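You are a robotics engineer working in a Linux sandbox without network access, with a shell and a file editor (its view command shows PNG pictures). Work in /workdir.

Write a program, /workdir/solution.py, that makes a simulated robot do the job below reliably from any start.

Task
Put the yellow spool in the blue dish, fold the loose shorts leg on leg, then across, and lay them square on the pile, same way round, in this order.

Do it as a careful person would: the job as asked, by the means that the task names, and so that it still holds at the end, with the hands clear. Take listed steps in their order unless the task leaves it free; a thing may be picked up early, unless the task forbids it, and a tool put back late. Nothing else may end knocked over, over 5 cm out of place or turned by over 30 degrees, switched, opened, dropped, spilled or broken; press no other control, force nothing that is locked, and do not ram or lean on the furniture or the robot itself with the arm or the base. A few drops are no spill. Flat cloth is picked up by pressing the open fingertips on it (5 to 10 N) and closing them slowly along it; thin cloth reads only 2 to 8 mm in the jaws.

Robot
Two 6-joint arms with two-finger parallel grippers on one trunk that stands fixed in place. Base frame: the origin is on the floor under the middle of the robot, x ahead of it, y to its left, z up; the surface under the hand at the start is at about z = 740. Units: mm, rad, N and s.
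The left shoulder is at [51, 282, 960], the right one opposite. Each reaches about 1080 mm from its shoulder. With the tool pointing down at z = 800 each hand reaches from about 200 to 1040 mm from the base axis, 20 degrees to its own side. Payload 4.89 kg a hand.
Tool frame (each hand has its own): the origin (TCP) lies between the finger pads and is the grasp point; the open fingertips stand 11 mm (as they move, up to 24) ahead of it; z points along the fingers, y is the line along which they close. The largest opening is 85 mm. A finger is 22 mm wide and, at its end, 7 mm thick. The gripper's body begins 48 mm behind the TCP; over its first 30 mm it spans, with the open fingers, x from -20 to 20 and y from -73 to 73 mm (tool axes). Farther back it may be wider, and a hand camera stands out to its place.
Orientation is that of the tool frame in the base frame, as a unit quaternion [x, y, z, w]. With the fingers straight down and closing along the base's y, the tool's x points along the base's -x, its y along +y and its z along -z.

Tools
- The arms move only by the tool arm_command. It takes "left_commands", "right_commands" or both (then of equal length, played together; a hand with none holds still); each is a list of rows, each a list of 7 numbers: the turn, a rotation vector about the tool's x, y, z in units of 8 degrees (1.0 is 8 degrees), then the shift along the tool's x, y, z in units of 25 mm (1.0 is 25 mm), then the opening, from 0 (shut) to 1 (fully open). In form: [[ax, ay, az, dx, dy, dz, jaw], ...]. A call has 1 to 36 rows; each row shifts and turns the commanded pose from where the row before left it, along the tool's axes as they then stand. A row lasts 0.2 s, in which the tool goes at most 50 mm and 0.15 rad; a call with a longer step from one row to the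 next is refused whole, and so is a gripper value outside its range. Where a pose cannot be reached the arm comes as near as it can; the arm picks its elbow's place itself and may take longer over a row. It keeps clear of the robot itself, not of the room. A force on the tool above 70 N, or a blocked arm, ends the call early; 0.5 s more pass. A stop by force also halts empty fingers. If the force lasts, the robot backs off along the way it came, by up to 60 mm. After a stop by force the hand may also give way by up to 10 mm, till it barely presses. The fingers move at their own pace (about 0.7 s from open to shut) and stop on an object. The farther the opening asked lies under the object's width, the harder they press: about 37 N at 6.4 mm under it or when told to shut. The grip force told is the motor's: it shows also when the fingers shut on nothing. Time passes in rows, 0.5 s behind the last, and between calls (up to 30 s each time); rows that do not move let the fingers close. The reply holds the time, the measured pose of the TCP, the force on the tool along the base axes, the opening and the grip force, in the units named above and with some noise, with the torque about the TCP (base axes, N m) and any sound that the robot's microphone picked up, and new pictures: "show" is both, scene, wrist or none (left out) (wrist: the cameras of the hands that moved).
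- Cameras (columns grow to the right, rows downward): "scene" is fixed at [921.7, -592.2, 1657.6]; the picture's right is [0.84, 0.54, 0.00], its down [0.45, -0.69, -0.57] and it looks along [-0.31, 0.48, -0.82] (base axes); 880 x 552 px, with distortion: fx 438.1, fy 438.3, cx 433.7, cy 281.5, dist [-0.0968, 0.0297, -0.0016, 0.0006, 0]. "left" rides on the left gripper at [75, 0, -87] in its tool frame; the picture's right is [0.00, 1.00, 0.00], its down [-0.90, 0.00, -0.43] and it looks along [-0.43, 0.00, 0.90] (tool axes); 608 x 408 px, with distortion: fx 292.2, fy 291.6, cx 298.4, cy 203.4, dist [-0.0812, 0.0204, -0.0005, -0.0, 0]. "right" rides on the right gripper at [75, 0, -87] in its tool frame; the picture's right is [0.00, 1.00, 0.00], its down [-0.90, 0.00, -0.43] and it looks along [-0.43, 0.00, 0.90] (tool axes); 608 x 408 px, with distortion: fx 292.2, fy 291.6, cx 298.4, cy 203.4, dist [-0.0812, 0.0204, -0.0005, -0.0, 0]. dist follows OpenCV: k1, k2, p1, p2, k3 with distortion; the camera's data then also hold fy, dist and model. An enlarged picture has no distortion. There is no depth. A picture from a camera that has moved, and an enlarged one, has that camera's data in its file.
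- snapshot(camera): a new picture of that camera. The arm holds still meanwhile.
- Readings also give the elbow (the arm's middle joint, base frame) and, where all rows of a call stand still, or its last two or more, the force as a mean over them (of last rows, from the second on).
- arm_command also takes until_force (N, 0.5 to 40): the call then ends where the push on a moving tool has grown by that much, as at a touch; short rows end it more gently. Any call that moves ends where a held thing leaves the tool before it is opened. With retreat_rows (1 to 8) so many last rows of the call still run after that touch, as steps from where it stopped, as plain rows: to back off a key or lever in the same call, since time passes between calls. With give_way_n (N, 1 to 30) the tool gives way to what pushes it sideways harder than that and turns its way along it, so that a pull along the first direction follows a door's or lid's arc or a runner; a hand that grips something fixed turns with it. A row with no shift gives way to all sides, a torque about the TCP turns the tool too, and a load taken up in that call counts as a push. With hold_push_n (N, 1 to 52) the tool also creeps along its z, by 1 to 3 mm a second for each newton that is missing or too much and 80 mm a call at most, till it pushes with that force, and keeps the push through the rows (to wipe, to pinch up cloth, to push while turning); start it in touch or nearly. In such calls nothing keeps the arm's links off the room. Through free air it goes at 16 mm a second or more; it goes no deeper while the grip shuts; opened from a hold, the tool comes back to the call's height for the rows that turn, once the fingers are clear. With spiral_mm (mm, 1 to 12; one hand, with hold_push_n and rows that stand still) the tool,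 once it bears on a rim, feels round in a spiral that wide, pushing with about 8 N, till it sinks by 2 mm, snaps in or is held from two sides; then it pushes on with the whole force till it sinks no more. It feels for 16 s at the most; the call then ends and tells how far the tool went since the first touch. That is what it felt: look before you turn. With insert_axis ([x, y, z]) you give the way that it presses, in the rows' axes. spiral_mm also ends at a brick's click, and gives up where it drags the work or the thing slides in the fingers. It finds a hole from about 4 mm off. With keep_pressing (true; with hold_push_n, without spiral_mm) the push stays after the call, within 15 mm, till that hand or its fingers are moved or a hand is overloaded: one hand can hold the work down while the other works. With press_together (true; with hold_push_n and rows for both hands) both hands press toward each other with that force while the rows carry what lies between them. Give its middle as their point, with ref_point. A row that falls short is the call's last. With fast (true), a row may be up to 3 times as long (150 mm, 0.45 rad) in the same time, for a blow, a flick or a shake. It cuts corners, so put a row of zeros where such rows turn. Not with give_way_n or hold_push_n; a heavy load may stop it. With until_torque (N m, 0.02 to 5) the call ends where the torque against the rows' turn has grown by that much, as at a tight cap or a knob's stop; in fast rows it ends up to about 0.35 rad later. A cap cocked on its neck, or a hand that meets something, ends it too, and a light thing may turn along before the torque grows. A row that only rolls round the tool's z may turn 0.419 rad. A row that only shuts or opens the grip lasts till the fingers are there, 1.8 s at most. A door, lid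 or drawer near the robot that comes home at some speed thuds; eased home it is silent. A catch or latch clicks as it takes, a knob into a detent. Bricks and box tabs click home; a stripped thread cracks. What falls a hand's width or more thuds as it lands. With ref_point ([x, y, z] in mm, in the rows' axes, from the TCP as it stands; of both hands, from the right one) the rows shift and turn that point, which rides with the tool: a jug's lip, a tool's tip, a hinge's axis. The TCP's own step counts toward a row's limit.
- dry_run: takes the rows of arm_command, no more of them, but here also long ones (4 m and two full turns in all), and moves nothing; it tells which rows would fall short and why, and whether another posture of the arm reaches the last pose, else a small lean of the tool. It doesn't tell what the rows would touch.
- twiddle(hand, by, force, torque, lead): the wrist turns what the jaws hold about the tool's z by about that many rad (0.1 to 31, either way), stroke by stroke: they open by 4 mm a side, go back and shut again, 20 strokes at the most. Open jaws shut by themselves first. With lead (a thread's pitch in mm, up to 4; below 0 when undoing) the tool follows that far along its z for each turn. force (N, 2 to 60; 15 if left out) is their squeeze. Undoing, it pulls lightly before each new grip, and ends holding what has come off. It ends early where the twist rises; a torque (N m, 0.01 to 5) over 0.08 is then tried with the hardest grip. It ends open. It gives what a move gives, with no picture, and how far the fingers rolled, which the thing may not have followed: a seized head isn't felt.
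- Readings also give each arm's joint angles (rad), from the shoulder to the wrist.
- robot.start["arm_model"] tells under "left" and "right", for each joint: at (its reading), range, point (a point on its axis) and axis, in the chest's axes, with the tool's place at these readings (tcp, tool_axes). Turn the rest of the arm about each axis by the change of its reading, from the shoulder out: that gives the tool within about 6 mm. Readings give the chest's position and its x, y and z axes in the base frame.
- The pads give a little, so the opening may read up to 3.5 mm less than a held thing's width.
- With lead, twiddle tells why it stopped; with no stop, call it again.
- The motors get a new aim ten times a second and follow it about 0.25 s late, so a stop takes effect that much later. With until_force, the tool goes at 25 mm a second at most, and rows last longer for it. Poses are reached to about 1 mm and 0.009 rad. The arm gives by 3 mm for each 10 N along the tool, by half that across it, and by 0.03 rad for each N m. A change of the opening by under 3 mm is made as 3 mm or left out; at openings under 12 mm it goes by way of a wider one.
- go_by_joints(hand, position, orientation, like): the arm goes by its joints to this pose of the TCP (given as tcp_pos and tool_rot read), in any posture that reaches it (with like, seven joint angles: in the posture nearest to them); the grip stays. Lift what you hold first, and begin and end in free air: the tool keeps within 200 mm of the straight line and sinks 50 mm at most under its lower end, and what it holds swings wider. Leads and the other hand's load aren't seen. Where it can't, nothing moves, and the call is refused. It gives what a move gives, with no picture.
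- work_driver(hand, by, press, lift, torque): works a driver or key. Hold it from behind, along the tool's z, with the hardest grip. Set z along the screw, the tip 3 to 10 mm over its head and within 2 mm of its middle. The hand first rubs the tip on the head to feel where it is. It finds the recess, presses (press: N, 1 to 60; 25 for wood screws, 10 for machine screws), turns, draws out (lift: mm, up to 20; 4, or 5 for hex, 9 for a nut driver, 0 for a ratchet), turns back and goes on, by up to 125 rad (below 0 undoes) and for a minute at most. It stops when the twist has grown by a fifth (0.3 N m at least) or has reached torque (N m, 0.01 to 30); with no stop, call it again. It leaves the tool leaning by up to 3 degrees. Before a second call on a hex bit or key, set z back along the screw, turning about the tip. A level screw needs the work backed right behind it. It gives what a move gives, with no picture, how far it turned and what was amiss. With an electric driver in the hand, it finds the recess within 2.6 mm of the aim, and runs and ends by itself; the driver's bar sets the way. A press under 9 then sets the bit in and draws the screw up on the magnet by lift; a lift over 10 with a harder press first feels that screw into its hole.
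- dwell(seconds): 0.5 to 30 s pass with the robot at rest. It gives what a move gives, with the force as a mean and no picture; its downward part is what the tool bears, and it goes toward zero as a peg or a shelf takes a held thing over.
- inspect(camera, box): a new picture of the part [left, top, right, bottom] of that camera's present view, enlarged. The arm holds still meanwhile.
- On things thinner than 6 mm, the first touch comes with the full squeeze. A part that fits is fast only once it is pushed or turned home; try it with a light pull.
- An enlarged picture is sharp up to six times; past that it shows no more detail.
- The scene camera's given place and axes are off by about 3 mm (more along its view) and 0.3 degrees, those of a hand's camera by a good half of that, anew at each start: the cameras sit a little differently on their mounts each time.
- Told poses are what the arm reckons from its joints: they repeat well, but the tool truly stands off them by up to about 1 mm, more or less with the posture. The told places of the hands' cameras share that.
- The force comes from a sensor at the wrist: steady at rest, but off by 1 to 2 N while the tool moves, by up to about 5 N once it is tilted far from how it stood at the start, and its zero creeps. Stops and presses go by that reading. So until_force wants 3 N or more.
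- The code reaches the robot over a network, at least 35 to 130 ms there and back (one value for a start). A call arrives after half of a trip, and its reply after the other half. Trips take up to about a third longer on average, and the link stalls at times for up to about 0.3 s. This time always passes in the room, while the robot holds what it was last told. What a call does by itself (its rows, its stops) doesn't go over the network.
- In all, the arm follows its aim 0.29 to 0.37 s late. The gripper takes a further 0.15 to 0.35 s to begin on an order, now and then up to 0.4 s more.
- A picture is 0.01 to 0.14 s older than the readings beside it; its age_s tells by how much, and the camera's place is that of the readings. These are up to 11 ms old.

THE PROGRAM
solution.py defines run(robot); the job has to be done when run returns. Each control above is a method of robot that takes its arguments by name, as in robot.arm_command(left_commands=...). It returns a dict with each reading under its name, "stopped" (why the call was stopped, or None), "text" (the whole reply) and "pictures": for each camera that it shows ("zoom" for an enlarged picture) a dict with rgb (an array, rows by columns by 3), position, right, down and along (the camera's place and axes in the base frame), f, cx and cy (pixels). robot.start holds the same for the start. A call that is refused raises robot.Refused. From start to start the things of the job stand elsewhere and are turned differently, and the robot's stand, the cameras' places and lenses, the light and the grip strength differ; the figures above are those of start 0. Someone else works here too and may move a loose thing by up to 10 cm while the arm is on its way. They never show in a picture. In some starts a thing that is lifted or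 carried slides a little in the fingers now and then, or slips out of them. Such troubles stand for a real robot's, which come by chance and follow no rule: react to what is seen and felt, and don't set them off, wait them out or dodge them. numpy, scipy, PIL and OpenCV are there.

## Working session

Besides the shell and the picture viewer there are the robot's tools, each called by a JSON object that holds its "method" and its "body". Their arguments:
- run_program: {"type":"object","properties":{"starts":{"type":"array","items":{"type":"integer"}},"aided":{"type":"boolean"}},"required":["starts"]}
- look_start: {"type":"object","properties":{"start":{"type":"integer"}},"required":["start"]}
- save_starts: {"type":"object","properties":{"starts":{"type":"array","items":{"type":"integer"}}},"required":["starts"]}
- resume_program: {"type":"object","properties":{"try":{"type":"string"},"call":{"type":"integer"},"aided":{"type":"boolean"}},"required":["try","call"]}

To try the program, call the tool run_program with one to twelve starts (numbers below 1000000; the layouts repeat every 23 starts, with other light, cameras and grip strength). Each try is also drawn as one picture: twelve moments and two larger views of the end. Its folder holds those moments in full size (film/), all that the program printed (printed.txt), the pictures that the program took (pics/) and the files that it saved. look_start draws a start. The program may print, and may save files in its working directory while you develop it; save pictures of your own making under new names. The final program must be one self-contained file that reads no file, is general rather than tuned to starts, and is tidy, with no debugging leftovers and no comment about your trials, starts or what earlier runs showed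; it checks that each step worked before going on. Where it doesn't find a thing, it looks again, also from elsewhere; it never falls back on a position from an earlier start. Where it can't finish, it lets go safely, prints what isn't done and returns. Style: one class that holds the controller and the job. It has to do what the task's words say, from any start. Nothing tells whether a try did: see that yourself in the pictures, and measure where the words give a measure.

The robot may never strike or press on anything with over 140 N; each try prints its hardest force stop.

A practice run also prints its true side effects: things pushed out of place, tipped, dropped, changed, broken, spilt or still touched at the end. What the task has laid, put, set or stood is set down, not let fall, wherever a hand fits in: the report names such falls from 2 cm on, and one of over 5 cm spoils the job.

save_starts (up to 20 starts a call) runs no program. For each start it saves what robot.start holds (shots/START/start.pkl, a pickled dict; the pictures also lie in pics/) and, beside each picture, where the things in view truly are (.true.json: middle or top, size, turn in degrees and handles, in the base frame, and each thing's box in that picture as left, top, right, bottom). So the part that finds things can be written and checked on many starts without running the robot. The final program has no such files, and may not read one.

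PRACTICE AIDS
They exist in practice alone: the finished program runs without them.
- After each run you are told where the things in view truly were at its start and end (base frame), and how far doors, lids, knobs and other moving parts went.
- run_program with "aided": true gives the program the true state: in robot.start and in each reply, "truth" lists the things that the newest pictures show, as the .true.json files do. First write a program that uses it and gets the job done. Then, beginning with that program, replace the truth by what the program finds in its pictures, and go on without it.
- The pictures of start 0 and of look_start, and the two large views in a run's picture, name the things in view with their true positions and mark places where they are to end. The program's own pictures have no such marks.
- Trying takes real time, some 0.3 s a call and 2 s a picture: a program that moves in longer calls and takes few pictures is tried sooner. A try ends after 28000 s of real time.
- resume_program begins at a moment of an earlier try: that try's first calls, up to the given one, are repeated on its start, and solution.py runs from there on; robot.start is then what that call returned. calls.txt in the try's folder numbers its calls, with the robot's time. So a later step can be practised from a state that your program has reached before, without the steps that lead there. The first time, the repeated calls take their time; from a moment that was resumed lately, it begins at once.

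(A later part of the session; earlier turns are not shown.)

```bash
cd /workdir && sed -n 420,860p job.py
```

```text
    def look_from(self, targets, height):
        self.travel({h: self.view_pose(h, target, height) for h, target in targets.items()})
        return [self.picture(h) for h in targets]

    def on_table(self, points, margin=0.0):
        return np.all((points > self.table[0] + margin) & (points < self.table[1] - margin), axis=-1)

    def cloth_in(self, view):
        tint = view["tint"]
        grey = view["seen"] & (view["warmth"] < 0.42) & (tint.mean(2) < 0.85) & self.on_table(GRID, 6)
        blue = morph((tint[..., 2] > 2.6 * tint[..., 0]) & (tint[..., 2] > 0.4), cv2.MORPH_OPEN, 4)
        grey &= ~morph(blue, cv2.MORPH_DILATE, 14)
        return morph(morph(grey, cv2.MORPH_OPEN, 2), cv2.MORPH_CLOSE, 3)

    def colour_blob(self, pic, colour):
        """The pixels of the largest yellow or blue thing on the table, or None."""
        red, green, blue = np.moveaxis(pic["tint"], 2, 0)
        hit = (blue < 0.55 * red) & (green > 0.7 * red) & (red > 0.35) if colour == "yellow" else (blue > 2.6 * red) & (blue > 0.35)
        hit = cv2.morphologyEx((hit & pic["clear"]).astype(np.uint8), cv2.MORPH_OPEN, np.ones((3, 3), np.uint8))
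        count, labels, stats, middles = cv2.connectedComponentsWithStats(hit)
        best, most = None, 250.0 if colour == "yellow" else 2000.0
        for i in range(1, count):
            p = back_project(pic, middles[i], TABLE_TOP + 18)[0]
            area = stats[i, cv2.CC_STAT_AREA] * ((p - pic["position"]) @ pic["along"] / pic["f"]) ** 2
            if area > most and self.on_table(p[:2]):
                best, most = labels == i, area
        return best

    def spot_spool(self, pic):
        """The spool's middle and the heading of its axis, or None."""
        thread = self.colour_blob(pic, "yellow")
        if thread is None:
            return None
        white = (pic["tint"][..., 2] > 1.17 * pic["tint"][..., 0]) & (pic["tint"][..., 0] > 0.7) & pic["clear"]
        body, whole = (back_project(pic, np.argwhere(part)[:, ::-1], TABLE_TOP + SPOOL_WIDTH / 2)[:, :2] for part in (thread, thread | white))
        whole = whole[np.linalg.norm(whole - body.mean(0), axis=1) < 40]
        return body.mean(0), heading(np.linalg.eigh(np.cov(whole.T))[1][:, 1])

    def spot_dish(self, pic):
        """The dish's middle and the heading of its long side, or None unless all of it shows."""
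        blue = self.colour_blob(pic, "blue")
        if blue is None or not pic["clear"][cv2.dilate(blue.astype(np.uint8), np.ones((5, 5), np.uint8)) > 0].all():
            return None
        middle, size, angle = cv2.minAreaRect(back_project(pic, np.argwhere(blue)[:, ::-1], TABLE_TOP + 16)[:, :2].astype(np.float32))
        return np.array(middle), angle + (90 if size[1] > size[0] else 0)

    def survey(self):
        """Finds the table, the loose shorts and the pile."""
        pics = []
        for x, height in ((520, 700), (700, 640), (420, 640)):
            pics += self.look_from({"left": (x, 330), "right": (x, -480)}, height)
            view = self.chart(pics)
            wood = blobs(morph(view["seen"] & (view["warmth"] > 0.6), cv2.MORPH_OPEN, 10), 0)[0]
            rows, columns = (np.where(sums > 0.3 * sums.max())[0] for sums in (wood.sum(1), wood.sum(0)))
            self.table = world([(rows[0], columns[0]), (rows[-1], columns[-1])])
            garments = blobs(self.cloth_in(view), 15000)[:2]
            edge_seen = all(sample(view["seen"], np.array([x, 0.0])) for x in (self.table[0, 0] - 12, self.table[1, 0] + 12))
            self.show("survey", view, self.cloth_in(view)); self.note(self.table.tolist(), edge_seen)  #DEV
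            if len(garments) == 2 and edge_seen:
                break
        if len(garments) < 2:
            raise RuntimeError("the shorts or the pile are not in sight")
        self.wall = self.table[1, 0] - 15
        loose, self.pile = sorted(garments, key=lambda m: m.sum() / np.prod(cv2.minAreaRect(np.float32(np.argwhere(m)))[1]) + m.sum() * CELL ** 2 / 1e5)
        self.shorts_at = GRID[loose].mean(0)
        return pics

    def search(self, spot, pics, name):
        """What spot finds in these pictures, or else from other places over the table."""
        near, far = self.table[:, 0]
        for x, y in [(None, None), (near + 250, 150), (far - 250, 150), (near + 250, 500), (far - 250, 500)]:
            if x is not None:
                pics = self.look_from({"left": (x, max(y, 250)), "right": (x, -y - 100)}, 550)
            found = [(dist(thing[0], pic["position"][:2]), thing) for pic in pics for thing in [spot(pic)] if thing]
            if found:
                return min(found, key=lambda f: f[0])[1]
        raise RuntimeError(f"the {name} is not in sight")

    # ---------------------------------------------------------------- the spool

    def grip_rotation(self, h, p, closing):
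        """The most upright rotation at p whose fingers close along this heading."""
        out = self.outward(h, p)
        pose = self.reach_for(h, p, out + wrap(closing - 90 - out, 180))
        if pose is None:
            raise RuntimeError("a place is out of reach")
        return pose[1]

    def close_look(self, h, spot, place, name, height=280):
        pics = self.look_from({h: place}, height)
        return self.search(spot, pics, name)

    def put_spool_in_dish(self, pics):
        spool = self.search(self.spot_spool, pics, "spool")
        self.dish = self.search(self.spot_dish, pics, "dish")
        for attempt in range(7):
            h = min(HANDS, key=lambda h: max(dist(p, self.arms[h]["base"][:2]) for p in (spool[0], self.dish[0])))
            self.travel({OTHER[h]: self.rest_pose(OTHER[h])})
            self.dish = self.close_look(h, self.spot_dish, self.dish[0], "dish", 320)
            spool = self.close_look(h, self.spot_spool, spool[0], "spool")
            self.note("spool", spool, "dish", self.dish)  #DEV
            if self.in_dish(spool[0]):
                return
            try:
                self.carry_spool(h, spool)
                spool = self.dish
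            except RuntimeError as error:
                self.note("spool error", error)  #DEV
                self.move({h: (None, None, 0.7)}, self.raised([h], 90))
        raise RuntimeError("the spool is not in the dish")

    def in_dish(self, p):
        return np.all(np.abs(placed(p - self.dish[0], (0, 0), -self.dish[1])) < (42, 34))

    def carry_spool(self, h, spool):
        grip_z, carry_z = TABLE_TOP + 26, TABLE_TOP + 68
        rot = self.grip_rotation(h, at(spool[0], grip_z), spool[1] + 90)
        self.travel({h: (at(spool[0], grip_z + 90), rot, 0.85)})
        seen = self.spot_spool(self.picture(h))
        if seen is None or dist(seen[0], spool[0]) > 12:
            raise RuntimeError("the spool has moved")
        self.move({h: (at(spool[0], grip_z),), "step": 25}, {h: ()}, {h: (None, None, 0.0)})
        self.move({h: (at(spool[0], carry_z),), "step": 20})
        self.expect_spool(h)
        for _ in range(3):
            rot = self.grip_rotation(h, at(self.dish[0], grip_z), self.dish[1])
            self.move({h: (at(self.dish[0], carry_z), rot), "step": 35})
            if self.over_dish(h):
                break
            self.move({h: (at(self.dish[0], carry_z + 150),), "step": 30})
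            self.dish = self.spot_dish(self.picture(h)) or self.dish
        self.expect_spool(h)
        self.move({h: (at(self.dish[0], grip_z + 5),), "step": 15}, {"rows": 2})
        self.move({h: (None, None, 0.58)}, {h: (at(self.dish[0], grip_z + 95),), "step": 25})

    def over_dish(self, h):
        """Whether the hand's camera shows blue where the dish is expected."""
        view = self.chart([self.picture(h)], 10)
        inside = filled(placed([(-45, -35), (45, -35), (45, 35), (-45, 35)], *self.dish))
        around = morph(inside, cv2.MORPH_DILATE, 60) & ~morph(inside, cv2.MORPH_DILATE, 30)
        blue = view["tint"][..., 2] > 2.0 * view["tint"][..., 0]
        wood = view["warmth"] > 0.5
        self.note("over dish", (inside & view["seen"]).sum(), (inside & view["seen"] & blue).sum(), (around & view["seen"] & blue).sum())  #DEV
        return (inside & view["seen"] & blue).sum() > 300 > (around & view["seen"] & blue).sum()

    def expect_spool(self, h):
        if not SPOOL_WIDTH - 12 < self.gap(h) < SPOOL_WIDTH + 22:
            raise RuntimeError("the spool is not in the hand")

    # ---------------------------------------------------------------- seeing the shorts

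    def mark_obstacles(self):
        self.room = distance_to(self.pile | filled(placed([(-58, -48), (58, -48), (58, 48), (-58, 48)], *self.dish)))

    def loose_cloth(self, view):
        parts = blobs(self.cloth_in(view) & (self.room > 22), 3000)
        return ndimage.binary_fill_holes(parts[0]) if parts else None

    def look_at_shorts(self, height=660, apart=190):
        """The top view and the shorts' silhouette in it, from as many places as it takes to see all round them."""
        pics, middle, cloth = [], self.shorts_at, None
        for shift in (0, 1, 2):
            x = np.clip(middle[0], self.table[0, 0] + 250, self.table[1, 0] - 250)
            ahead = (40, -170, 170)[shift]
            pics += self.look_from({"left": (x + ahead, max(middle[1] + apart, 130)), "right": (x - ahead, min(middle[1] - apart, 0))}, height)
            view = self.chart(pics)
            cloth = self.loose_cloth(view)
            if cloth is not None and view["seen"][morph(cloth, cv2.MORPH_DILATE, 10) & self.on_table(GRID)].all():
                break
        if cloth is None:
            raise RuntimeError("the shorts are not in sight")
        self.shorts_at = GRID[cloth].mean(0)
        self.keep("look", pics); self.show("look", view, cloth)  #DEV
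        return view, cloth

    @staticmethod
    def stripes(view, cloth):
        """The stripes' heading, doubled, as complex numbers of size up to one."""
        light = np.log(view["tint"].mean(2) + 0.02)
        dx, dy = np.gradient(blur(light, 1.5) - blur(light, 5))
        inner = morph(cloth, cv2.MORPH_ERODE, 9)
        cosine, sine, energy = (blur(part * inner, 9) for part in (dy * dy - dx * dx, -2 * dx * dy, dx * dx + dy * dy))
        return (cosine + 1j * sine) / (energy + 1e-7)

    def edges(self, view, cloth):
        """Stretches of the rim between two corners that look like an outer seam or the waist, best first."""
        rim = outline(cloth)
        along = tangents(rim)
        inward = along @ [[0, 1], [-1, 0]]
        grain = sample(self.stripes(view, cloth), rim + 22 * inward) / (along @ [1, 1j]) ** 2
        found = []
        for (first, bend, _), (last, other_bend, _) in itertools.permutations(corners_of(rim), 2):
            stretch = np.arange(first, last + (len(rim) if last < first else 0) + 1) % len(rim)
            chord, match = dist(rim[first], rim[last]), grain[stretch[5:-5]].mean() if len(stretch) > 50 else 0
            detour = 4.0 * (len(stretch) - 1) / chord - 1
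            for kind, length, agreement in (("seam", SEAM, match.real), ("waist", WAIST, -match.real)):
                score = agreement - 2 * detour - (abs(chord - length) / 90) ** 2 + min(bend, other_bend, 80) / 200
                if score > 0.55 and agreement > 0.4:
                    found.append({"kind": kind, "score": score, "ends": rim[[first, last]], "hem_first": match.imag < 0,
                                  "info": (round(chord), round(detour, 2), round(abs(match), 2), round(math.degrees(np.angle(match)) / 2), round(bend), round(other_bend))})
        return sorted(found, key=lambda edge: -edge["score"])

    def fit(self, shape, cloth, angles=range(0, 360, 30)):
        """Where this outline lies best on the silhouette: origin, angle, and how far the two rims are apart at most."""
        rim, model = outline(cloth), resampled(np.asarray(shape, float), 4.0)
        centre = GRID[filled(placed(shape, (400, 0), 0))].mean(0) - (400, 0)
        best = None
        for angle in angles:
            origin = GRID[cloth].mean(0) - placed(centre, (0, 0), angle)
            for _ in range(20):
                points = placed(model, origin, angle)
                gaps = np.linalg.norm(points[:, None] - rim[::2], axis=2)
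                nearest, weight = rim[::2][gaps.argmin(1)], 1 / (1 + (gaps.min(1) / 12) ** 2)
                here, there = (np.average(p, axis=0, weights=weight) for p in (model, nearest))
                angle = math.degrees(np.angle(np.sum(weight * ((nearest - there) @ [1, 1j]) * ((model - here) @ [1, -1j]))))
                origin = there - placed(here, (0, 0), angle)
            if best is None or weight.mean() > best[0]:
                best = weight.mean(), origin, angle, max(gaps.min(0).max(), gaps.min(1).max())
        return best[1:]

    # ---------------------------------------------------------------- handling cloth

    def grips(self, h, xy, closing, strict=None, rest=0.0, onward=(0, 0)):
        """Poses that put level fingertips on the cloth at xy, as (cost, pose, balls), cheapest first.
        They close along the given heading, or along any other at a cost of strict for each 30 degrees."""
        found = []
        for twist, lean in itertools.product(range(0, 360, 30 if strict else 180), (0, 13, -13, 26, -26, 38, -38, -48)):
            yaw = closing - 90 + twist
            rot = tool(yaw, lean, yaw)
            p = at(xy, TABLE_TOP + rest + 6 + 11 * abs(math.sin(math.radians(lean)))) - 20 * rot[:, 2]
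            balls = [self.posture(h, p + shift, rot, 0.982) for shift in (0, at(onward, 70))]
            if balls[0] is not None and balls[1] is not None:
                cost = (strict or 0) * abs(wrap(twist, 180)) / 30 + abs(lean) / 16 + abs(wrap(yaw - self.outward(h, xy))) / 100
                found.append((cost, (p, rot), balls))
        return sorted(found, key=lambda grip: grip[0])

    def grip_pairs(self, spots, closing, strict=None):
        """Pairs of grips, one for each hand, that keep the arms apart, as (cost, poses), cheapest first."""
        return self.pairs(*(self.grips(h, spots[h], closing, strict)[:30] for h in HANDS))

    def pairs(self, *choices):
        for left, right in sorted(itertools.product(*choices), key=lambda pair: pair[0][0] + pair[1][0]):
            if all(self.apart(*balls, ARM_ROOM + 4) for balls in zip(left[2], right[2])):
                yield left[0] + right[0], {"left": left[1], "right": right[1]}

    def pinch(self, poses, opening=46.0, push=7.0):
        """Presses the open fingertips on the cloth, shuts them and lifts a little. Two hands give each other slack."""
        opening = dict(zip(poses, np.broadcast_to(opening, len(poses))))
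        self.travel({h: (p + 70 * UP, rot, opening[h] / FULL_GAP) for h, (p, rot) in poses.items()})
        self.move({"step": 25, **{h: (p,) for h, (p, _) in poses.items()}})
        slack = {h: 0.0 for h in poses}
        if len(poses) == 2:
            line = unit(self.pos("left") - self.pos("right"))
            slack = {h: -SIDE[h] * line * 0.35 * opening[h] * abs(line @ poses[h][1][:, 1]) for h in poses}
        self.move({"rows": 2}, {"rows": 6, **{h: (self.pos(h) + slack[h] + 0.2 * poses[h][1][:, 0], None, 0.0) for h in poses}}, hold_push_n=push)
        self.move({"step": 15, **self.raised(poses, 30)})
        self.expect_cloth(poses)

    def holds(self, h):
        return self.jaw[h] == 0 and self.gap(h) > 1.0

    def expect_cloth(self, hands):
        if not all(self.holds(h) for h in hands):
            raise RuntimeError("the shorts are not in the hand")

    def release(self, hands, opening=40.0):
        """Opens the hands and draws them back along the fingers."""
        self.move({h: (None, None, opening / FULL_GAP) for h in hands},
                  {"step": 20, **{h: (self.pos(h) - 40 * self.aim[h][1][:, 2],) for h in hands}}, self.raised_from(hands, 40, 45))

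    def raised_from(self, hands, back, by):
        return {h: (self.pos(h) - back * self.aim[h][1][:, 2] + by * UP,) for h in hands}

    def clutter(self, points, room=45.0):
        """How badly cloth at these points would hang off the table or crowd the dish and the pile."""
        off = np.maximum(np.maximum(self.table[0] + 20 - points, points - self.table[1] + 25), 0).max(-1)
        crowd = np.maximum(room - sample(self.room, points), 0)
        return (off ** 2 + 4 * crowd ** 2).mean(-1) / 10

    def spots(self, step=30):
        (near, _), (far, left) = self.table
        return np.array(list(itertools.product(np.arange(near, far - 50, step), np.arange(-450, left + 250, step))))

    def reach(self, h, points):
        return np.linalg.norm(points - self.arms[h]["base"][:2], axis=-1)

    def trail(self, h, top, low, run, tail):
        """Lets the shorts hang from one hand and drags their lowest corner out on the table, toward the other hand.
        The hand sinks from top to low over the run, which leaves the corner about tail behind it."""
        other, plans = OTHER[h], []
        band = np.array(list(itertools.product(np.linspace(-tail - 90, -0.3 * low, 7), (-130, 0, 130))))
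        for angle in SIDE[h] * np.arange(45, 136, 15):
            way, ends = direction(angle), self.spots()
            cost = self.clutter(ends[:, None] + placed(band, (0, 0), angle)) + abs(abs(angle) - 90) / 15
            cost += (np.maximum(self.reach(other, ends - tail * way) - 720, 0) / 80) ** 2
            cost += (np.maximum(self.reach(h, ends - run * way) - 780, 0) / 80) ** 2
            cost += (np.maximum(420 - (ends - np.array([[0], [run]])[:, None] * way)[..., 0].min(0), 0) / 50) ** 2
            plans += [(cost[i], ends[i], way) for i in np.argsort(cost)[:12]]
        for _, end, way in sorted(plans, key=lambda plan: plan[0]):
            lift = self.pos(h)[:2] + 0.3 * (end - run * way - self.pos(h)[:2])
            legs = [{h: self.reach_for(h, at(lift, TABLE_TOP + 300)), other: self.rest_pose(other), "step": BRISK},
                    {h: self.reach_for(h, at(end - run * way, TABLE_TOP + top)), "step": BRISK}, {"rows": 2},
                    {h: self.reach_for(h, at(end - run / 2 * way, TABLE_TOP + (top + low) / 2)), "step": 42},
                    {h: self.reach_for(h, at(end, TABLE_TOP + low)), other: self.view_pose(other, end - (tail + 20) * way, 480, 60), "step": 42}]
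            if self.feasible(legs):
                self.note("trail", h, end, heading(way), _)  #DEV
                self.move(*legs)
                self.expect_cloth([h])
                return way
        raise RuntimeError("no room to hang the shorts")

    def take_tail(self, h, way):
        """Pinches the corner that trails farthest behind the other hand."""
        pics = [self.picture(h)]
        view = self.chart(pics, 8)
        cloth = self.loose_cloth(view)
        self.keep("tail", pics)  #DEV
        if cloth is None:
            raise RuntimeError("no corner of the shorts is in sight")
        rim = outline(cloth)
        tips = [(rim[i] @ way - 0.5 * min(bend, 100), rim[i], inward) for i, bend, inward in corners_of(rim, 25)
                if sample(view["seen"], rim[i] - 15 * inward)]
        self.show("tail", view, cloth, [min(tips, key=lambda tip: tip[0])[1]] if tips else [])  #DEV
        self.pinch_corner(h, [tip[1:] for tip in sorted(tips, key=lambda tip: tip[0])[:2]])

    def pinch_corner(self, h, corners):
        """Pinches the first of these corners, each a tip and the direction into the cloth, that the hand can get at."""
        for tip, inward in corners:
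            for _, (p, rot), _ in self.grips(h, tip + 22 * inward, heading(inward) + 90, 0.6)[:12]:
                if self.feasible([{h: (p,)}], {**self.aim, h: (p + 70 * UP, rot)}):
                    return self.pinch({h: (p, rot)})
        raise RuntimeError("no corner of the shorts is within reach")

    def lay_plans(self, span, run, footprint, bias, angles=range(-30, 31, 5)):
        """Places for laying what hangs from both hands, best first, as (the hands' last middle, the garment's heading).
        The hands come over the run, which is below zero toward the robot; the footprint is given from their middle."""
        plans, ends = [], self.spots(25)
        for angle in angles:
            ahead = direction(angle)
            cost = self.clutter(ends[:, None] + placed(footprint, (0, 0), angle)) + bias(ends, angle)
            for h in HANDS:
                last = ends + SIDE[h] * span / 2 * left_of(ahead)
                first = last - run * ahead
                cost += (np.maximum(self.reach(h, last) - 900, 0) / 60) ** 2 + 100 * (self.reach(h, last) > 1030)
                cost += (np.maximum(self.reach(h, first) - 950, 0) / 30) ** 2 + (np.maximum(first[:, 0] - self.wall + 70, 0) / 30) ** 2
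                cost += 100 * ((last[:, 0] > self.wall - 70) | (self.reach(h, last) < 335)) + (np.maximum(290 - first[:, 0], 0) / 30) ** 2
            plans += [(cost[i], ends[i], angle) for i in np.argsort(cost)[:6]]
        return [plan[1:] for plan in sorted(plans, key=lambda plan: plan[0])]

    def lay_legs(self, poses, end, angle, span, run, drop, lean=0.0):
        """The legs that lift the cloth from these grips till it hangs, and those that lay it down to end here,
        with the fingertips leaning back over it."""
        (left, _), (right, _) = poses["left"], poses["right"]
        line, held, ahead = heading(left - right), dist(left, right), direction(angle)
        swing, middle = wrap(angle + 90 - line), (left + right)[:2] / 2
        start, sway = end - run * ahead, abs(ahead[1]) * span / 2
        start = start + (np.clip(start[0], 295 + sway, min(self.wall - 60, 1020) - sway) - start[0]) * ahead

        def pair(place, height, width, share=1.0, lean=0.0):
            leg = {}
            for h in HANDS:
                p, yaw = at(place + SIDE[h] * width / 2 * direction(line + share * swing), TABLE_TOP + height), yaw_of(poses[h][1]) + share * swing
                leg[h] = (p, tool(yaw, lean, heading(start - end))) if lean else self.reach_for(h, p, yaw)
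            return leg

        low = max(left[2], right[2]) - TABLE_TOP
        lift = [{"step": BRISK, **pair(middle + share * (start - middle), low + rise * (drop + 30 - low), min(held, span), share)}
                for share, rise in ((0.3, 0.25), (0.65, 0.65), (1.0, 1.0))]
        down = [{"step": 38, **pair(start + share * (end - start), height, span, 1.0, lean * share)}
                for share, height in ((0.5, 0.47 * drop + 20), (0.93, 50 + lean / 5), (1.0, 28 + lean / 5))]
        return lift + [{"rows": 2}], down

    def stretch(self, most):
        """Draws the hands apart till the cloth between them is taut."""
        line = self.pos("left") - self.pos("right")
        gain = (most - np.linalg.norm(line)) / 2
        if gain > 4:
            wide = {h: self.reach_for(h, self.pos(h) + SIDE[h] * gain * unit(line), yaw_of(self.aim[h][1])) for h in HANDS}
            self.move({"step": 10, **wide}, until_force=4)
        self.expect_cloth(HANDS)
        return dist(self.pos("left"), self.pos("right"))

    # ---------------------------------------------------------------- spreading the shorts

    def shake_out(self, cloth, known=None):
        """Works from any grip to two far corners, by taking the lowest one in turn, and lays the shorts by those.
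        A corner that is known to be a true one saves the first turn."""
        self.travel({"right": self.rest_pose("right")})
        if cloth.sum() * CELL ** 2 < 60000:
            depth = distance_to(~cloth)
            p = at(GRID[depth > 0.8 * depth.max()].mean(0), TABLE_TOP + 75)
            self.travel({"left": self.reach_for("left", p + 100 * UP, 0, 1.0)})
            self.move({"left": (p,), "step": 25}, {"left": (None, None, 0.0)})
            self.move({"step": 30, **self.raised(["left"], 60)})
            self.expect_cloth(["left"])
        else:
            rim = outline(cloth)
            tips = sorted(corners_of(rim), key=lambda c: -c[1] - dist(rim[c[0]], self.shorts_at) / 4 if known is None else dist(rim[c[0]], known))
            self.pinch_corner("left", [(rim[i], inward) for i, _, inward in tips])
        if known is None:
            self.take_tail("right", self.trail("left", 570, 190, 660, 400))
            self.move({"left": (None, None, 0.7), **self.raised(["right"], 40)}, self.raised(HANDS, 60))
        holder = "left" if self.holds("left") else "right"
        self.take_tail(OTHER[holder], self.trail(holder, 680, 340, 560, 440))
        self.lay_by_far_corners()

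    def lay(self, end, angle, span, run, drop, taut):
        """Lifts what both hands hold, draws it taut, to the given width at most, and lays it down."""
        self.move(*self.lay_legs(self.aim, end, angle, span, run, drop)[0])
        span = min(self.stretch(taut) - 8, taut - 90 if run < 0 else taut)
        self.note("lay", end, angle, "span", span)  #DEV
        self.move(*self.lay_legs(self.aim, end, angle, span, run, drop)[1])
        self.shorts_at = end - 0.4 * run * direction(angle)
        return span

    def far_corner_lay(self, poses):
        """Where to lay the shorts by two far corners, toward the robot, from these grips; None if the arms can't."""
        footprint = np.array(list(itertools.product(np.linspace(-10, 450, 6), np.linspace(-290, 290, 7))))
        for end, angle in self.lay_plans(580, -560, footprint, lambda ends, angle: ((ends[:, 1] - 80) / 80) ** 2 + (angle / 12) ** 2)[:15]:
            if self.feasible(sum(self.lay_legs(poses, end, angle, 580, -560, 480), []), poses):
                return end, angle
        return None

    def lay_by_far_corners(self):
        plan = self.far_corner_lay(self.aim)
        if plan is None:
            raise RuntimeError("no room to lay the shorts")
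        self.lay(*plan, 580, -560, 480, 680)
        self.release(HANDS)

    def lay_by_hems(self, cloth, hems):
        """Lifts the shorts by the corners nearest to these two places and lays them out, which shows the waist."""
        rim, options = outline(cloth), []
        tips = [min(corners_of(rim), key=lambda corner: dist(rim[corner[0]], hem)) for hem in hems]
        for pair in (tips, tips[::-1]):
            choices = [self.grips(h, rim[i] + 22 * inward, heading(inward) + 90, 0.5)[:20] for h, (i, _, inward) in zip(HANDS, pair)]
            swing = abs(wrap(heading(rim[pair[0][0]] - rim[pair[1][0]]) - 90))
            options += [(cost + swing / 30, poses) for cost, poses in itertools.islice(self.pairs(*choices), 6)]
        for _, poses in sorted(options, key=lambda option: option[0]):
            if self.far_corner_lay(poses):
```

```bash
cd /workdir && sed -n 860,1050p job.py; echo ------; cat dev.py; echo ------; cat solution.py; cat res.sh; cat v/t.py
```

```text
            if self.far_corner_lay(poses):
                self.pinch(poses)
                self.lay_by_far_corners()
                return True
        return False

    def lay_by_waist(self, cloth, ends):
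        """Lifts the shorts by the waist's corners, if they lie on the robot's side of it, and lays them out for folding."""
        along = unit(ends[1] - ends[0])
        if along[1] < 0.3:
            return False
        inside, spots = distance_to(~cloth), {}
        for h, end in zip(HANDS, ends[::-1]):
            wish = end - SIDE[h] * 20 * along + 14 * left_of(along)
            near = GRID[(inside >= 13) & (np.abs(GRID - wish).max(2) < 70)]
            spots[h] = near[np.linalg.norm(near - wish, axis=1).argmin()]
        footprint = placed(covering(SPREAD), (15, 0), 180)
        plans = self.lay_plans(290, 540, footprint, lambda ends, angle: ((ends[:, 1] - 100) / 150) ** 2 + (angle / 15) ** 2
                               + (np.maximum(ends[:, 0] - 800, 0) / 70) ** 2)
        foldable = (plan for plan in plans if not self.P['classic'] or all(self.halving(plan[0] + shift, plan[1] + 180) for shift in ((35, 15), (-5, -15))))
        for end, angle in itertools.islice(foldable, 4):
            for _, poses in itertools.islice(self.grip_pairs(spots, heading(along), 1.0), 5):
                if self.feasible(sum(self.lay_legs(poses, end, angle, 280, 540, 470), []), poses):
                    self.pinch(poses)
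                    self.lay(end, angle, 275, 540, 470, 345)
                    line = unit(self.pos("left") - self.pos("right"))
                    self.move({"rows": 3, **{h: (self.pos(h) + SIDE[h] * 18 * line, None, 46 / FULL_GAP) for h in HANDS}}, {"rows": 3})
                    self.move({"step": 25, **self.raised(HANDS, 75)})
                    return True
        return False

    def put_down(self):
        """Lays down whatever cloth is still held, in the free part of the table, and opens the hands."""
        self.aim = {h: self.measured(h) for h in HANDS}
        holders = [h for h in HANDS if self.holds(h)]
        for h in HANDS:
            if h not in holders or h != holders[0]:
                self.move({h: (None, None, 0.6)}, {h: self.reach_for(h, at(self.pos(h), max(self.pos(h)[2], TABLE_TOP + 120)), yaw_of(self.aim[h][1]))})
                self.travel({h: self.rest_pose(h)})
        for h in holders[:1]:
            spots = self.spots()
            ring = np.array([230 * direction(angle) for angle in range(0, 360, 30)])
            spot = spots[np.argmin(self.clutter(spots[:, None] + ring) + (np.linalg.norm(spots - (self.table[0, 0] + 280, 120), axis=1) / 100) ** 2)]
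            if self.pos(h)[2] > TABLE_TOP + 120:
                self.move({h: self.reach_for(h, at(spot, self.pos(h)[2]))}, {h: self.reach_for(h, at(spot, TABLE_TOP + 90))})
                self.shorts_at = spot
            self.release([h])

    def spread_once(self, view, cloth, after_waist):
        """One move toward flat shorts. Returns whether it was the lay by the waist."""
        edges = self.edges(view, cloth)
        origin, angle, misfit = self.fit(SPREAD, cloth)
        waists = [edge["ends"] for edge in edges if edge["kind"] == "waist"]
        hems = [edge["ends"][0 if edge["hem_first"] else 1] for edge in edges if edge["kind"] == "seam"]
        self.note("edges", [(e["kind"], round(e["score"], 2), np.round(e["ends"]).tolist(), e["info"]) for e in edges])  #DEV
        if waists and not after_waist and self.lay_by_waist(cloth, waists[0]):
            return True
        if misfit < 90:
            hems = placed(OUTER_SEAM[-1] * [(1, 1), (1, -1)], origin, angle)
        elif hems:
            rim = outline(cloth)
            hems = [hems[0], rim[np.linalg.norm(rim - hems[0], axis=1).argmax()]]
        if len(hems) < 2 or not self.lay_by_hems(cloth, hems):
            self.shake_out(cloth)
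        return False

    # ---------------------------------------------------------------- folding

    @staticmethod
    def width_at(cloth, origin, angle, s):
        """The outermost places of the cloth on the line across the garment at this distance from its origin."""
        line = placed([(s, t) for t in np.arange(-330, 330, 1.0)], origin, angle)
        return line[sample(cloth, line)][[0, -1]]

    def halving(self, origin, angle, cloth=None):
        """The grips and legs that lay one leg on the other for shorts spread like this, or None if the arms can't."""
        across, ways = left_of(direction(angle)), []
        for s in (30.0, LENGTH - 32):
            half = np.interp(s, *OUTER_SEAM.T)
            edge, goal = placed([(s, -half), (s, half)], origin, angle) if cloth is None else self.width_at(cloth, origin, angle, s)
            ways.append((edge + self.P["inset"] * across, goal - self.P["short"] * across))
        for order in (ways, ways[::-1]):
            ways_of = dict(zip(HANDS, order))
            landings = {h: self.grips(h, ways_of[h][1], heading(across), rest=self.P["land"], onward=self.P["wipe"] * across) for h in HANDS}
            for _, poses in itertools.islice(self.grip_pairs({h: ways_of[h][0] for h in HANDS}, heading(across)), 10):
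                fitting = [[grip for grip in landings[h] if grip[1][1][:, 1] @ poses[h][1][:, 1] > 0] for h in HANDS]
                for _, ends in itertools.islice(self.pairs(*fitting), 2):
                    legs = [{"step": 32, **{h: self.on_arc(poses[h], ends[h], share, rise) for h in HANDS}}
                            for share, rise in ((0.08, 0.4), (0.25, 0.8), (0.5, 1.0), (0.75, 0.75), (0.93, 0.28), (1.0, 0.0))]
                    if self.feasible(legs, poses):
                        return poses, legs
        return None

    def on_arc(self, start, end, share, rise):
        spin = Rotation.from_matrix(start[1].T @ end[1]).as_rotvec()
        return (start[0] + share * (end[0] - start[0]) + rise * self.P["arc"] * dist(start[0], end[0]) * UP,
                start[1] @ Rotation.from_rotvec(share * spin).as_matrix())

    def fold_leg_on_leg(self, plan, origin, angle):
        poses, legs = plan
        across = at(left_of(direction(angle)), 0)
        self.note("halving", {h: (np.round(p), round(yaw_of(r)), round(math.degrees(math.acos(min(1, -r[2, 2]))))) for h, (p, r) in poses.items()})  #DEV
        self.pinch(poses, self.P["open"])
        self.peek("pinched")  #DEV
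        self.move(*legs, {"rows": 1})
        self.peek("carried")  #DEV
        self.expect_cloth(HANDS)
        self.move({"rows": 3, **{h: (self.pos(h) + 12 * across, None, 30 / FULL_GAP) for h in HANDS}}, {"rows": 2},
                  {"step": 12, **{h: (self.pos(h) + self.P["wipe"] * across,) for h in HANDS}})
        self.move({"step": 25, **self.raised(HANDS, 70)})
        self.shorts_at = placed((230, 120), origin, angle)

    def fold_hanging(self, spots, closing, openings, drop, footprint, bias, angles):
        """Lifts the shorts at two spots on a fold's line, so that both sides hang, and lays them down doubled."""
        span, run = dist(*spots.values()), -drop - 40
        for lean, (end, angle) in itertools.product(self.P["leans"], self.lay_plans(span, run, footprint, bias, angles)[:8]):
            for _, poses in itertools.islice(self.grip_pairs(spots, closing), 4):
                if self.feasible(sum(self.lay_legs(poses, end, angle, span, run, drop, lean), []), poses):
                    self.note("fold_hanging", end, angle, lean, {h: (np.round(p), round(yaw_of(r)), round(math.degrees(math.acos(min(1, -r[2, 2]))))) for h, (p, r) in poses.items()})  #DEV
                    self.pinch(poses, openings)
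                    self.peek("pinched")  #DEV
                    lift, down = self.lay_legs(self.aim, end, angle, span, run, drop, lean)
                    self.move(*lift)
                    self.peek("hung")  #DEV
                    self.move(*down)
                    self.expect_cloth(HANDS)
                    self.release(HANDS, max(map(self.gap, HANDS)) + 18)
                    self.shorts_at = placed(footprint.mean(0), end, angle)
                    return
        raise RuntimeError("no room to fold the shorts")

    def halve_hanging(self, cloth, origin, angle):
        across, bridge = left_of(direction(angle)), placed((265, 0), origin, angle)
        for s in np.arange(290, self.P["bridge"], 5.0):
            line = placed([(s, t) for t in np.arange(-90, 90, 1.0)], origin, angle)
            bare = line[~sample(cloth, line)]
            if len(bare) > self.P["slit"]:
                break
            if len(bare):
                bridge, slit = bare.mean(0), len(bare)
        waist = self.width_at(cloth, origin, angle, 25).mean(0)
        span = dist(waist, bridge)
        self.note("bridge", span + 25)  #DEV
        footprint = (covering(HALVED) * (-1, 1) + (span / 2 + 25, 0))[:, ::-1]
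        self.fold_hanging({"left": waist, "right": bridge}, heading(across), (46, 46 if span < 250 else min(85, slit + 40)), 280, footprint,
                          lambda ends, angle: (np.linalg.norm(ends - (620, 140), axis=1) / 120) ** 2 + ((angle + 75) / 15) ** 2, range(-90, -44, 5))

    def fold_across(self, cloth, origin, angle):
        across = left_of(direction(angle))
        ends = self.width_at(cloth, origin, angle, self.P["fold"])
        self.fold_hanging({"left": ends[0] + 28 * across, "right": ends[1] - 34 * across}, angle, self.P["open2"], 290, covering(FOLDED) + (0, 125),
                          lambda ends, angle: (np.linalg.norm(ends - (520, 0), axis=1) / 120) ** 2 + (angle / 15) ** 2, range(-30, 31, 5))

    def measure_pile(self):
        pics = self.look_from({"right": GRID[self.pile].mean(0)}, 500)
        view = self.chart(pics, PILE_HEIGHT)
        pile = max(blobs(self.cloth_in(view), 15000), key=lambda part: (part & self.pile).sum())
        self.target = self.fit(FOLDED, pile)[:2]
        self.keep("pile", pics); self.show("pile", view, pile, lines=[placed(FOLDED, *self.target)])  #DEV

    def lay_on_pile(self, cloth, origin, angle):
        """Takes the folded shorts by the middle of the cross fold, lets them hang and lays them on the pile."""
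        h, middle = "right", -125.0
        ahead = direction(angle)
        line = placed([(u, middle) for u in np.arange(-60, 100, 1.0)], origin, angle)
        spot = line[sample(cloth, line)][0] + self.P["inset3"] * ahead
        goal, final = placed((self.P["place"], middle), *self.target), direction(self.target[1])
        top = TABLE_TOP + PILE_HEIGHT
        self.travel({"left": self.rest_pose("left")})
        for most, (_, (p, rot), _) in itertools.product(self.P["leans"], self.grips(h, spot, angle, rest=8)[:6]):
            yaw = yaw_of(rot) + wrap(self.target[1] - angle)
            start = self.reach_for(h, at(goal + 310 * final, top + 285), yaw)
            legs = [{h: (at(spot + 60 * ahead, TABLE_TOP + 170), rot), "step": 35}, {h: (at(spot + 130 * ahead, top + 320),), "step": 35},
                    {h: start, "step": 35}, {"rows": 3}]
            down = [{h: (at(goal + u * final, top + height), tool(yaw, lean, self.target[1])), "step": 30}
                    for u, height, lean in ((160, 150, 0.8 * most), (25, 52, most), (0, 35, most))]
            if self.feasible(legs + down, {**self.aim, h: (p, rot)}):
                self.note("transfer", np.round(p), round(yaw_of(rot)), goal, most)  #DEV
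                self.pinch({h: (p, rot)}, self.P["open3"])
                self.move(*legs)
                self.peek("hung")  #DEV
                self.move(*down)
                self.expect_cloth([h])
                self.release([h], self.gap(h) + 18)
                return
        raise RuntimeError("the pile is out of reach")

    P = dict(inset=7, short=12, land=12, arc=0.32, open=38, wipe=45, fold=272, open2=55, inset3=10, open3=46, place=0, leans=(32, 20, 10, 0, -10), bridge=430, slit=52, classic=True)
------
import time, pickle, os, json
from job import *
import job
np.set_printoptions(precision=1, suppress=True, linewidth=250)
class DevMixin:
    def model(self):
        return self.robot.start.get("arm_model") or pickle.load(open("/workdir/shots/0/start.pkl","rb"))["arm_model"]
    t0 = time.time(); count = 0; cap = 4200; calls = 0; truth = None
    def note(self, *a):
        with open("log.txt", "a") as f: print(f"[{time.time()-self.t0:5.0f} {self.state['clock']:6.1f}]", *a, file=f)
    def log_move(self, commands, options, miss):
        if time.time() - self.t0 > self.cap: raise TimeoutError
        r = self.state; hs = [k[:-9] for k in commands]
        self.note(" cmd", len(next(iter(commands.values()))), options or "", " ".join(f"{h[0].upper()}{np.round(self.measured(h)[0]).astype(int).tolist()} g{self.gap(h)} F{r[h+'_wrist_force']}" for h in hs), f"miss {miss:.0f}", r["stopped"] or "",
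                  " | ".join(l for l in r["text"].split("\n") if l.split(":")[0] not in r and not l.startswith("pic") and l.strip())[:300])
    def true_cloth(self):
        for t in self.truth or []:
            if t["name"].startswith("loose"): return t
    def show(self, name, view, mask=None, marks=(), lines=()):
        im = np.clip(view["tint"]*np.float32([200,185,160])*1.15, 0, 255).astype(np.uint8); im[~view["seen"]] = (40,0,40)
        im = np.ascontiguousarray(im[..., ::-1])
        if mask is not None:
            cs,_ = cv2.findContours(mask.astype(np.uint8), cv2.RETR_LIST, cv2.CHAIN_APPROX_NONE); cv2.drawContours(im, cs, -1, (0,160,0), 1)
        for m in marks:
            c = cell(m); cv2.drawMarker(im, (int(c[1]), int(c[0])), (0,255,255), cv2.MARKER_CROSS, 12, 1)
        for l in lines:
            cv2.polylines(im, [np.int32(np.round(cell(l)[:, ::-1]))], True, (0,0,255), 1)
        t = self.true_cloth()
        if t and "own_corners" in t:
            for p, col in zip(t["own_corners"]+[t["neck"]], [(0,0,255),(0,128,255),(255,255,0),(255,0,0),(255,0,255)]):
                c = cell(p); cv2.circle(im, (int(c[1]), int(c[0])), 4, col, -1)
            self.note("truth", name, t["own_corners"], t["neck"], t["lies_open"], t["top_z"])
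        self.count += 1
        if self.table is not None:
            a, b = np.maximum(cell(self.table[0]-40).astype(int),0), cell(self.table[1]+40).astype(int); im = im[a[0]:b[0], a[1]:b[1]]
        cv2.imwrite(f"m_{self.count:02d}_{name}.png", im[::-1, ::-1])
    def keep(self, name, pics):
        self.count += 1
        pickle.dump({"thing": [{k: v for k, v in p.items() if k not in ("tint", "warmth")} for p in pics], "truth": self.truth, "mem": {k: getattr(self, k, None) for k in MEM},
                     "state": {k:v for k,v in self.state.items() if k!="pictures"}}, open(f"k_{self.count:02d}_{name}.pkl","wb"))
        self.note("kept", self.count, name)
    def peek(self, name):
        for cam in ("scene",) + tuple(h for h in HANDS if self.jaw[h] == 0):
            r = self.robot.snapshot(camera=cam); self.count += 1
            cv2.imwrite(f"p_{self.count:02d}_{name}_{cam}.jpg", r["pictures"][cam]["rgb"][..., ::-1])
    def snap(self, name, cam="left"):
        r = self.robot.snapshot(camera=cam); self.count += 1
        cv2.imwrite(f"p_{self.count:02d}_{name}_{cam}.jpg", r["pictures"][cam]["rgb"][..., ::-1])
    def eye(self, h, eye, target):
        eye = np.array(eye, float); ray = unit(np.array(target, float) - eye); side = unit(np.cross(ray, UP)) * -1
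        rot = np.column_stack([np.cross(side, ray), side, ray]) @ turn([0, 1, 0], 10)
        if rot[2, 0] < 0: rot = np.column_stack([np.cross(-side, ray), -side, ray]) @ turn([0, 1, 0], 10)
        return eye - rot @ CAMERA_AT, rot, 1.0
    def recall(self, f):
        k = pickle.load(open(f, "rb"))
        for n, v in k.get("mem", {"table": k.get("table")}).items(): setattr(self, n, v)
        if self.table is not None: self.wall = self.table[1, 0] - 15
        if self.pile is not None and self.dish is not None: self.mark_obstacles()
        return k
MEM = ("table", "dish", "pile", "shorts_at", "target")
class Dev(DevMixin, Job):
    def look_fit(self, shape, **k):
        view, cloth = self.look_at_shorts(**k); f = self.fit(shape, cloth)
        self.note("fit", f, "area", cloth.sum() * 4); self.show("fit", view, cloth, lines=[placed(shape, *f[:2])])
        return view, cloth, f
    def spread(self, rounds=5):
        after = False
        for i in range(rounds):
            try:
                view, cloth, (o, a, m) = self.look_fit(SPREAD)
                if m < 45 and not self.P["classic"]: return cloth, o, a
                if m < 45:
                    plan = self.halving(o, a, cloth)
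                    if plan: return plan, o, a
                    self.note("not foldable")
                after = self.spread_once(view, cloth, after)
            except RuntimeError as e:
                self.note("ERROR", e); after = False; self.put_down()
    def finish(self, stage=0):
        if stage <= 0: (self.fold_leg_on_leg if self.P['classic'] else self.halve_hanging)(*self.spread())
        if stage <= 1:
            view, cloth, (o, a, m) = self.look_fit(HALVED, height=520); self.fold_across(cloth, o, a)
        view, cloth, (o, a, m) = self.look_fit(FOLDED, height=480); self.lay_on_pile(cloth, o, a)
        pics = self.look_from({"right": GRID[self.pile].mean(0)}, 500); self.keep("end", pics)
        v = self.chart(pics, PILE_HEIGHT + 15); self.show("end", v, lines=[placed(FOLDED, *self.target)])

------
import sys, os, glob
sys.path.insert(0, "/workdir")
from off import *
def run(robot):
    j = Dev(robot)
    q = open("/workdir/queue.txt").read().strip().split("\n"); open("/workdir/queue.txt", "w").write("\n".join(q[1:])); V = eval(q[0]); j.note(V)
    n = int(os.getcwd().split("start")[-1].split("_")[0])
    f = f"/workdir/runs/010_start{n}/k_34_look.pkl"
    c = offline(); pics = load(c, f); cloth = c.loose_cloth(c.chart(pics)); o, a, _ = c.fit(FOLDED, cloth); j.recall(f)
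    h = "right"; spot = placed((14, -128), o, a); O, A = j.target
    _, (p, rot), _ = [g for g in j.grips(h, spot, a, rest=8) if abs(wrap(yaw_of(g[1][1]) + 90)) < 45][0]
    j.travel({"left": j.eye("left", (620, 230, 1080), (500, -400, 780))})
    j.pinch({h: (p, rot)}, 75)
    def look(name):
        pics = j.look_from({"right": GRID[j.pile].mean(0)}, 450); j.keep(name, pics)
    def go(xy, z, trail, lean=0):
        return {h: (at(xy, TABLE_TOP + z), tool(trail - 90, lean, trail)), "step": 30}
    if V["kind"] == "flat":
        G, T, legs = spot, spot + 200 * direction(a), []
        for goal in ((420, -100), placed((120, 230), O, A), placed((131, -240), O, A)):
            for Q in np.linspace(G, goal, 8)[1:]:
                T = Q + 200 * unit(T - Q); legs.append(go(Q, 110, heading(T - Q)))
            G = np.array(goal)
        j.move(*legs[:14]); j.snap("lane"); j.move(*legs[14:18]); j.snap("step"); j.move(*legs[18:]); j.snap("on")
        tr = heading(T - G); j.move(go(G - 28 * direction(tr), 32 + 35, tr, 30)); j.release([h], j.gap(h) + 20); look("dragged")
        mid = placed((131, -135), O, A)
        j.travel({h: (at(mid, TABLE_TOP + 140), tool(30), 1.0)}); j.move({h: (at(mid, TABLE_TOP + 32 + 30),), "step": 20})
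        j.move({"rows": 2}, {h: (None, tool(30 - (tr - A))), "rows": 16}, hold_push_n=8); j.snap("turned")
        j.move(j.raised([h], 60)); look("turned")
    else:
        H, R = V["H"], V["R"]
        G, T, legs = spot, spot + 220 * direction(a), []
        for goal in (placed((100, 330), O, A), placed((150, 40), O, A)):
            for i, Q in enumerate(np.linspace(T, goal, 6)[1:]):
                tr = a + min(1, (len(legs) + 1) / 5) * (A + 100 - a); legs.append(go(Q - R * direction(tr), min(H, 110 + 30 * len(legs)), tr))
            T = np.array(goal)
        j.move(*legs); j.snap("lane")
        legs = [go(placed(t, O, A) - R * direction(A + tr), H + z, A + tr) for t, tr, z in (((190, -30), 115, 20), ((240, -100), 115, 32), ((255, -120), 90, 32), ((260, -128), 60, 32), ((258, -128), 30, 32), ((250, -128), 0, 32))]
        j.move(*legs[:2]); j.snap("on"); j.move(*legs[2:]); j.snap("turned")
        j.move(go(placed((40, -128), O, A), 32 + 70, A), go(placed((-5, -128), O, A), 32 + 35, A)); j.release([h], j.gap(h) + 20); look("laid")
a=""; for d in "$@"; do for k in $d/k_*.pkl; do b=$(basename $k .pkl); python3 zoom.py $d/p_${b:2}.jpg 220 440 "$k$AT"; python3 -c "
import cv2;f='$d/p_${b:2}.jpg';i=cv2.imread(f);cv2.imwrite(f,cv2.copyMakeBorder(i,0,0,108,108,0))"; done; a="$a $d/p_*"; done; set -f; python3 peeks.py v/s.jpg ${H:-320} $a
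import sys; sys.path.insert(0,"/workdir")
from off import *
class F(Dev):
    def move(self,*legs,**o):
        if not self.feasible(legs): print("   INFEASIBLE move", sys._getframe(1).f_code.co_name, [{h:(np.round(v[0]) if v and v[0] is not None else None) for h,v in l.items() if h in HANDS} for l in legs])
        for h,t in self.tracks(legs).items(): self.aim[h]=t[-1][:2]; self.jaw[h]=t[-1][2]
    def expect_cloth(self,h): pass
    def show(self,*a,**k): pass
    def keep(self,*a,**k): pass
    def peek(self,*a,**k): pass
    def gap(self,h): return 10
    def stretch(self,m): return m-50
    def take_tail(self,h,way): self.pinch_corner(h,[(self.pos(OTHER[h])[:2]-450*way,way)])
    def lay(self,end,angle,*a): self.last=(end,angle); return super().lay(end,angle,*a)
    def up(self): self.travel({x:self.view_pose(x,(650,SIDE[x]*200+100),660) for x in HANDS})
F.P['classic']=False
for d in sorted(glob.glob("/workdir/runs/006*")):
    c=offline(F); pics=load(c,d+"/k_02_start.pkl"); c.look_from=lambda *a: pics; t=time.time()
    c.survey(); c.dish=c.search(c.spot_dish,pics,"dish"); c.mark_obstacles()
    if c.table[1,0]-c.table[0,0]<720: c.table[0,0]=200
    tb=c.table; pl=c.pile; sa=c.shorts_at; di=c.dish; pics=load(c,d+"/k_03_pile.pkl"); c.table=tb; c.pile=pl; c.dish=di; c.shorts_at=sa; tr=[x for x in c.truth if x["name"].startswith("folded")][0]; c.measure_pile()
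    print(d[-8:],c.table.tolist(),"pile",placed(c.target[0]-tr["centre"][:2],(0,0),-tr["yaw"]-90),round(wrap(c.target[1]-tr["yaw"]-90),1)); c.note=lambda *a: print("    ",*a) if a[0]!="trail" else None
    m=filled(c.shorts_at+np.array([110*direction(a) for a in range(0,360,30)]))
    try:
        c.shake_out(m); e,a=c.last; c.up()
        m=filled(placed([(0,-310),(400,-178),(400,178),(0,310)],e,a))
        print("     hems", c.lay_by_hems(m,placed([(0,-310),(460,300)],e,a))); e,a=c.last; c.up(); m=filled(placed([(0,-310),(400,-178),(400,178),(0,310)],e,a))
        assert c.lay_by_waist(m,placed([(400,-178),(400,178)],e,a)); e,a=c.last; o=e+15*direction(a); a+=180; c.up()
        c.halve_hanging(filled(placed(SPREAD,o,a)),o,a); c.up(); a=195; o=c.shorts_at-placed((230,120),(0,0),a)
        c.fold_across(filled(placed(HALVED,o,a)),o,a); c.up(); o=c.shorts_at+(-130,125)
        c.lay_on_pile(filled(placed(FOLDED,o,0)),o,0)
    except (RuntimeError,AssertionError,TypeError) as e: print("   ERR",repr(e))
    print("  t",round(time.time()-t,1))
```

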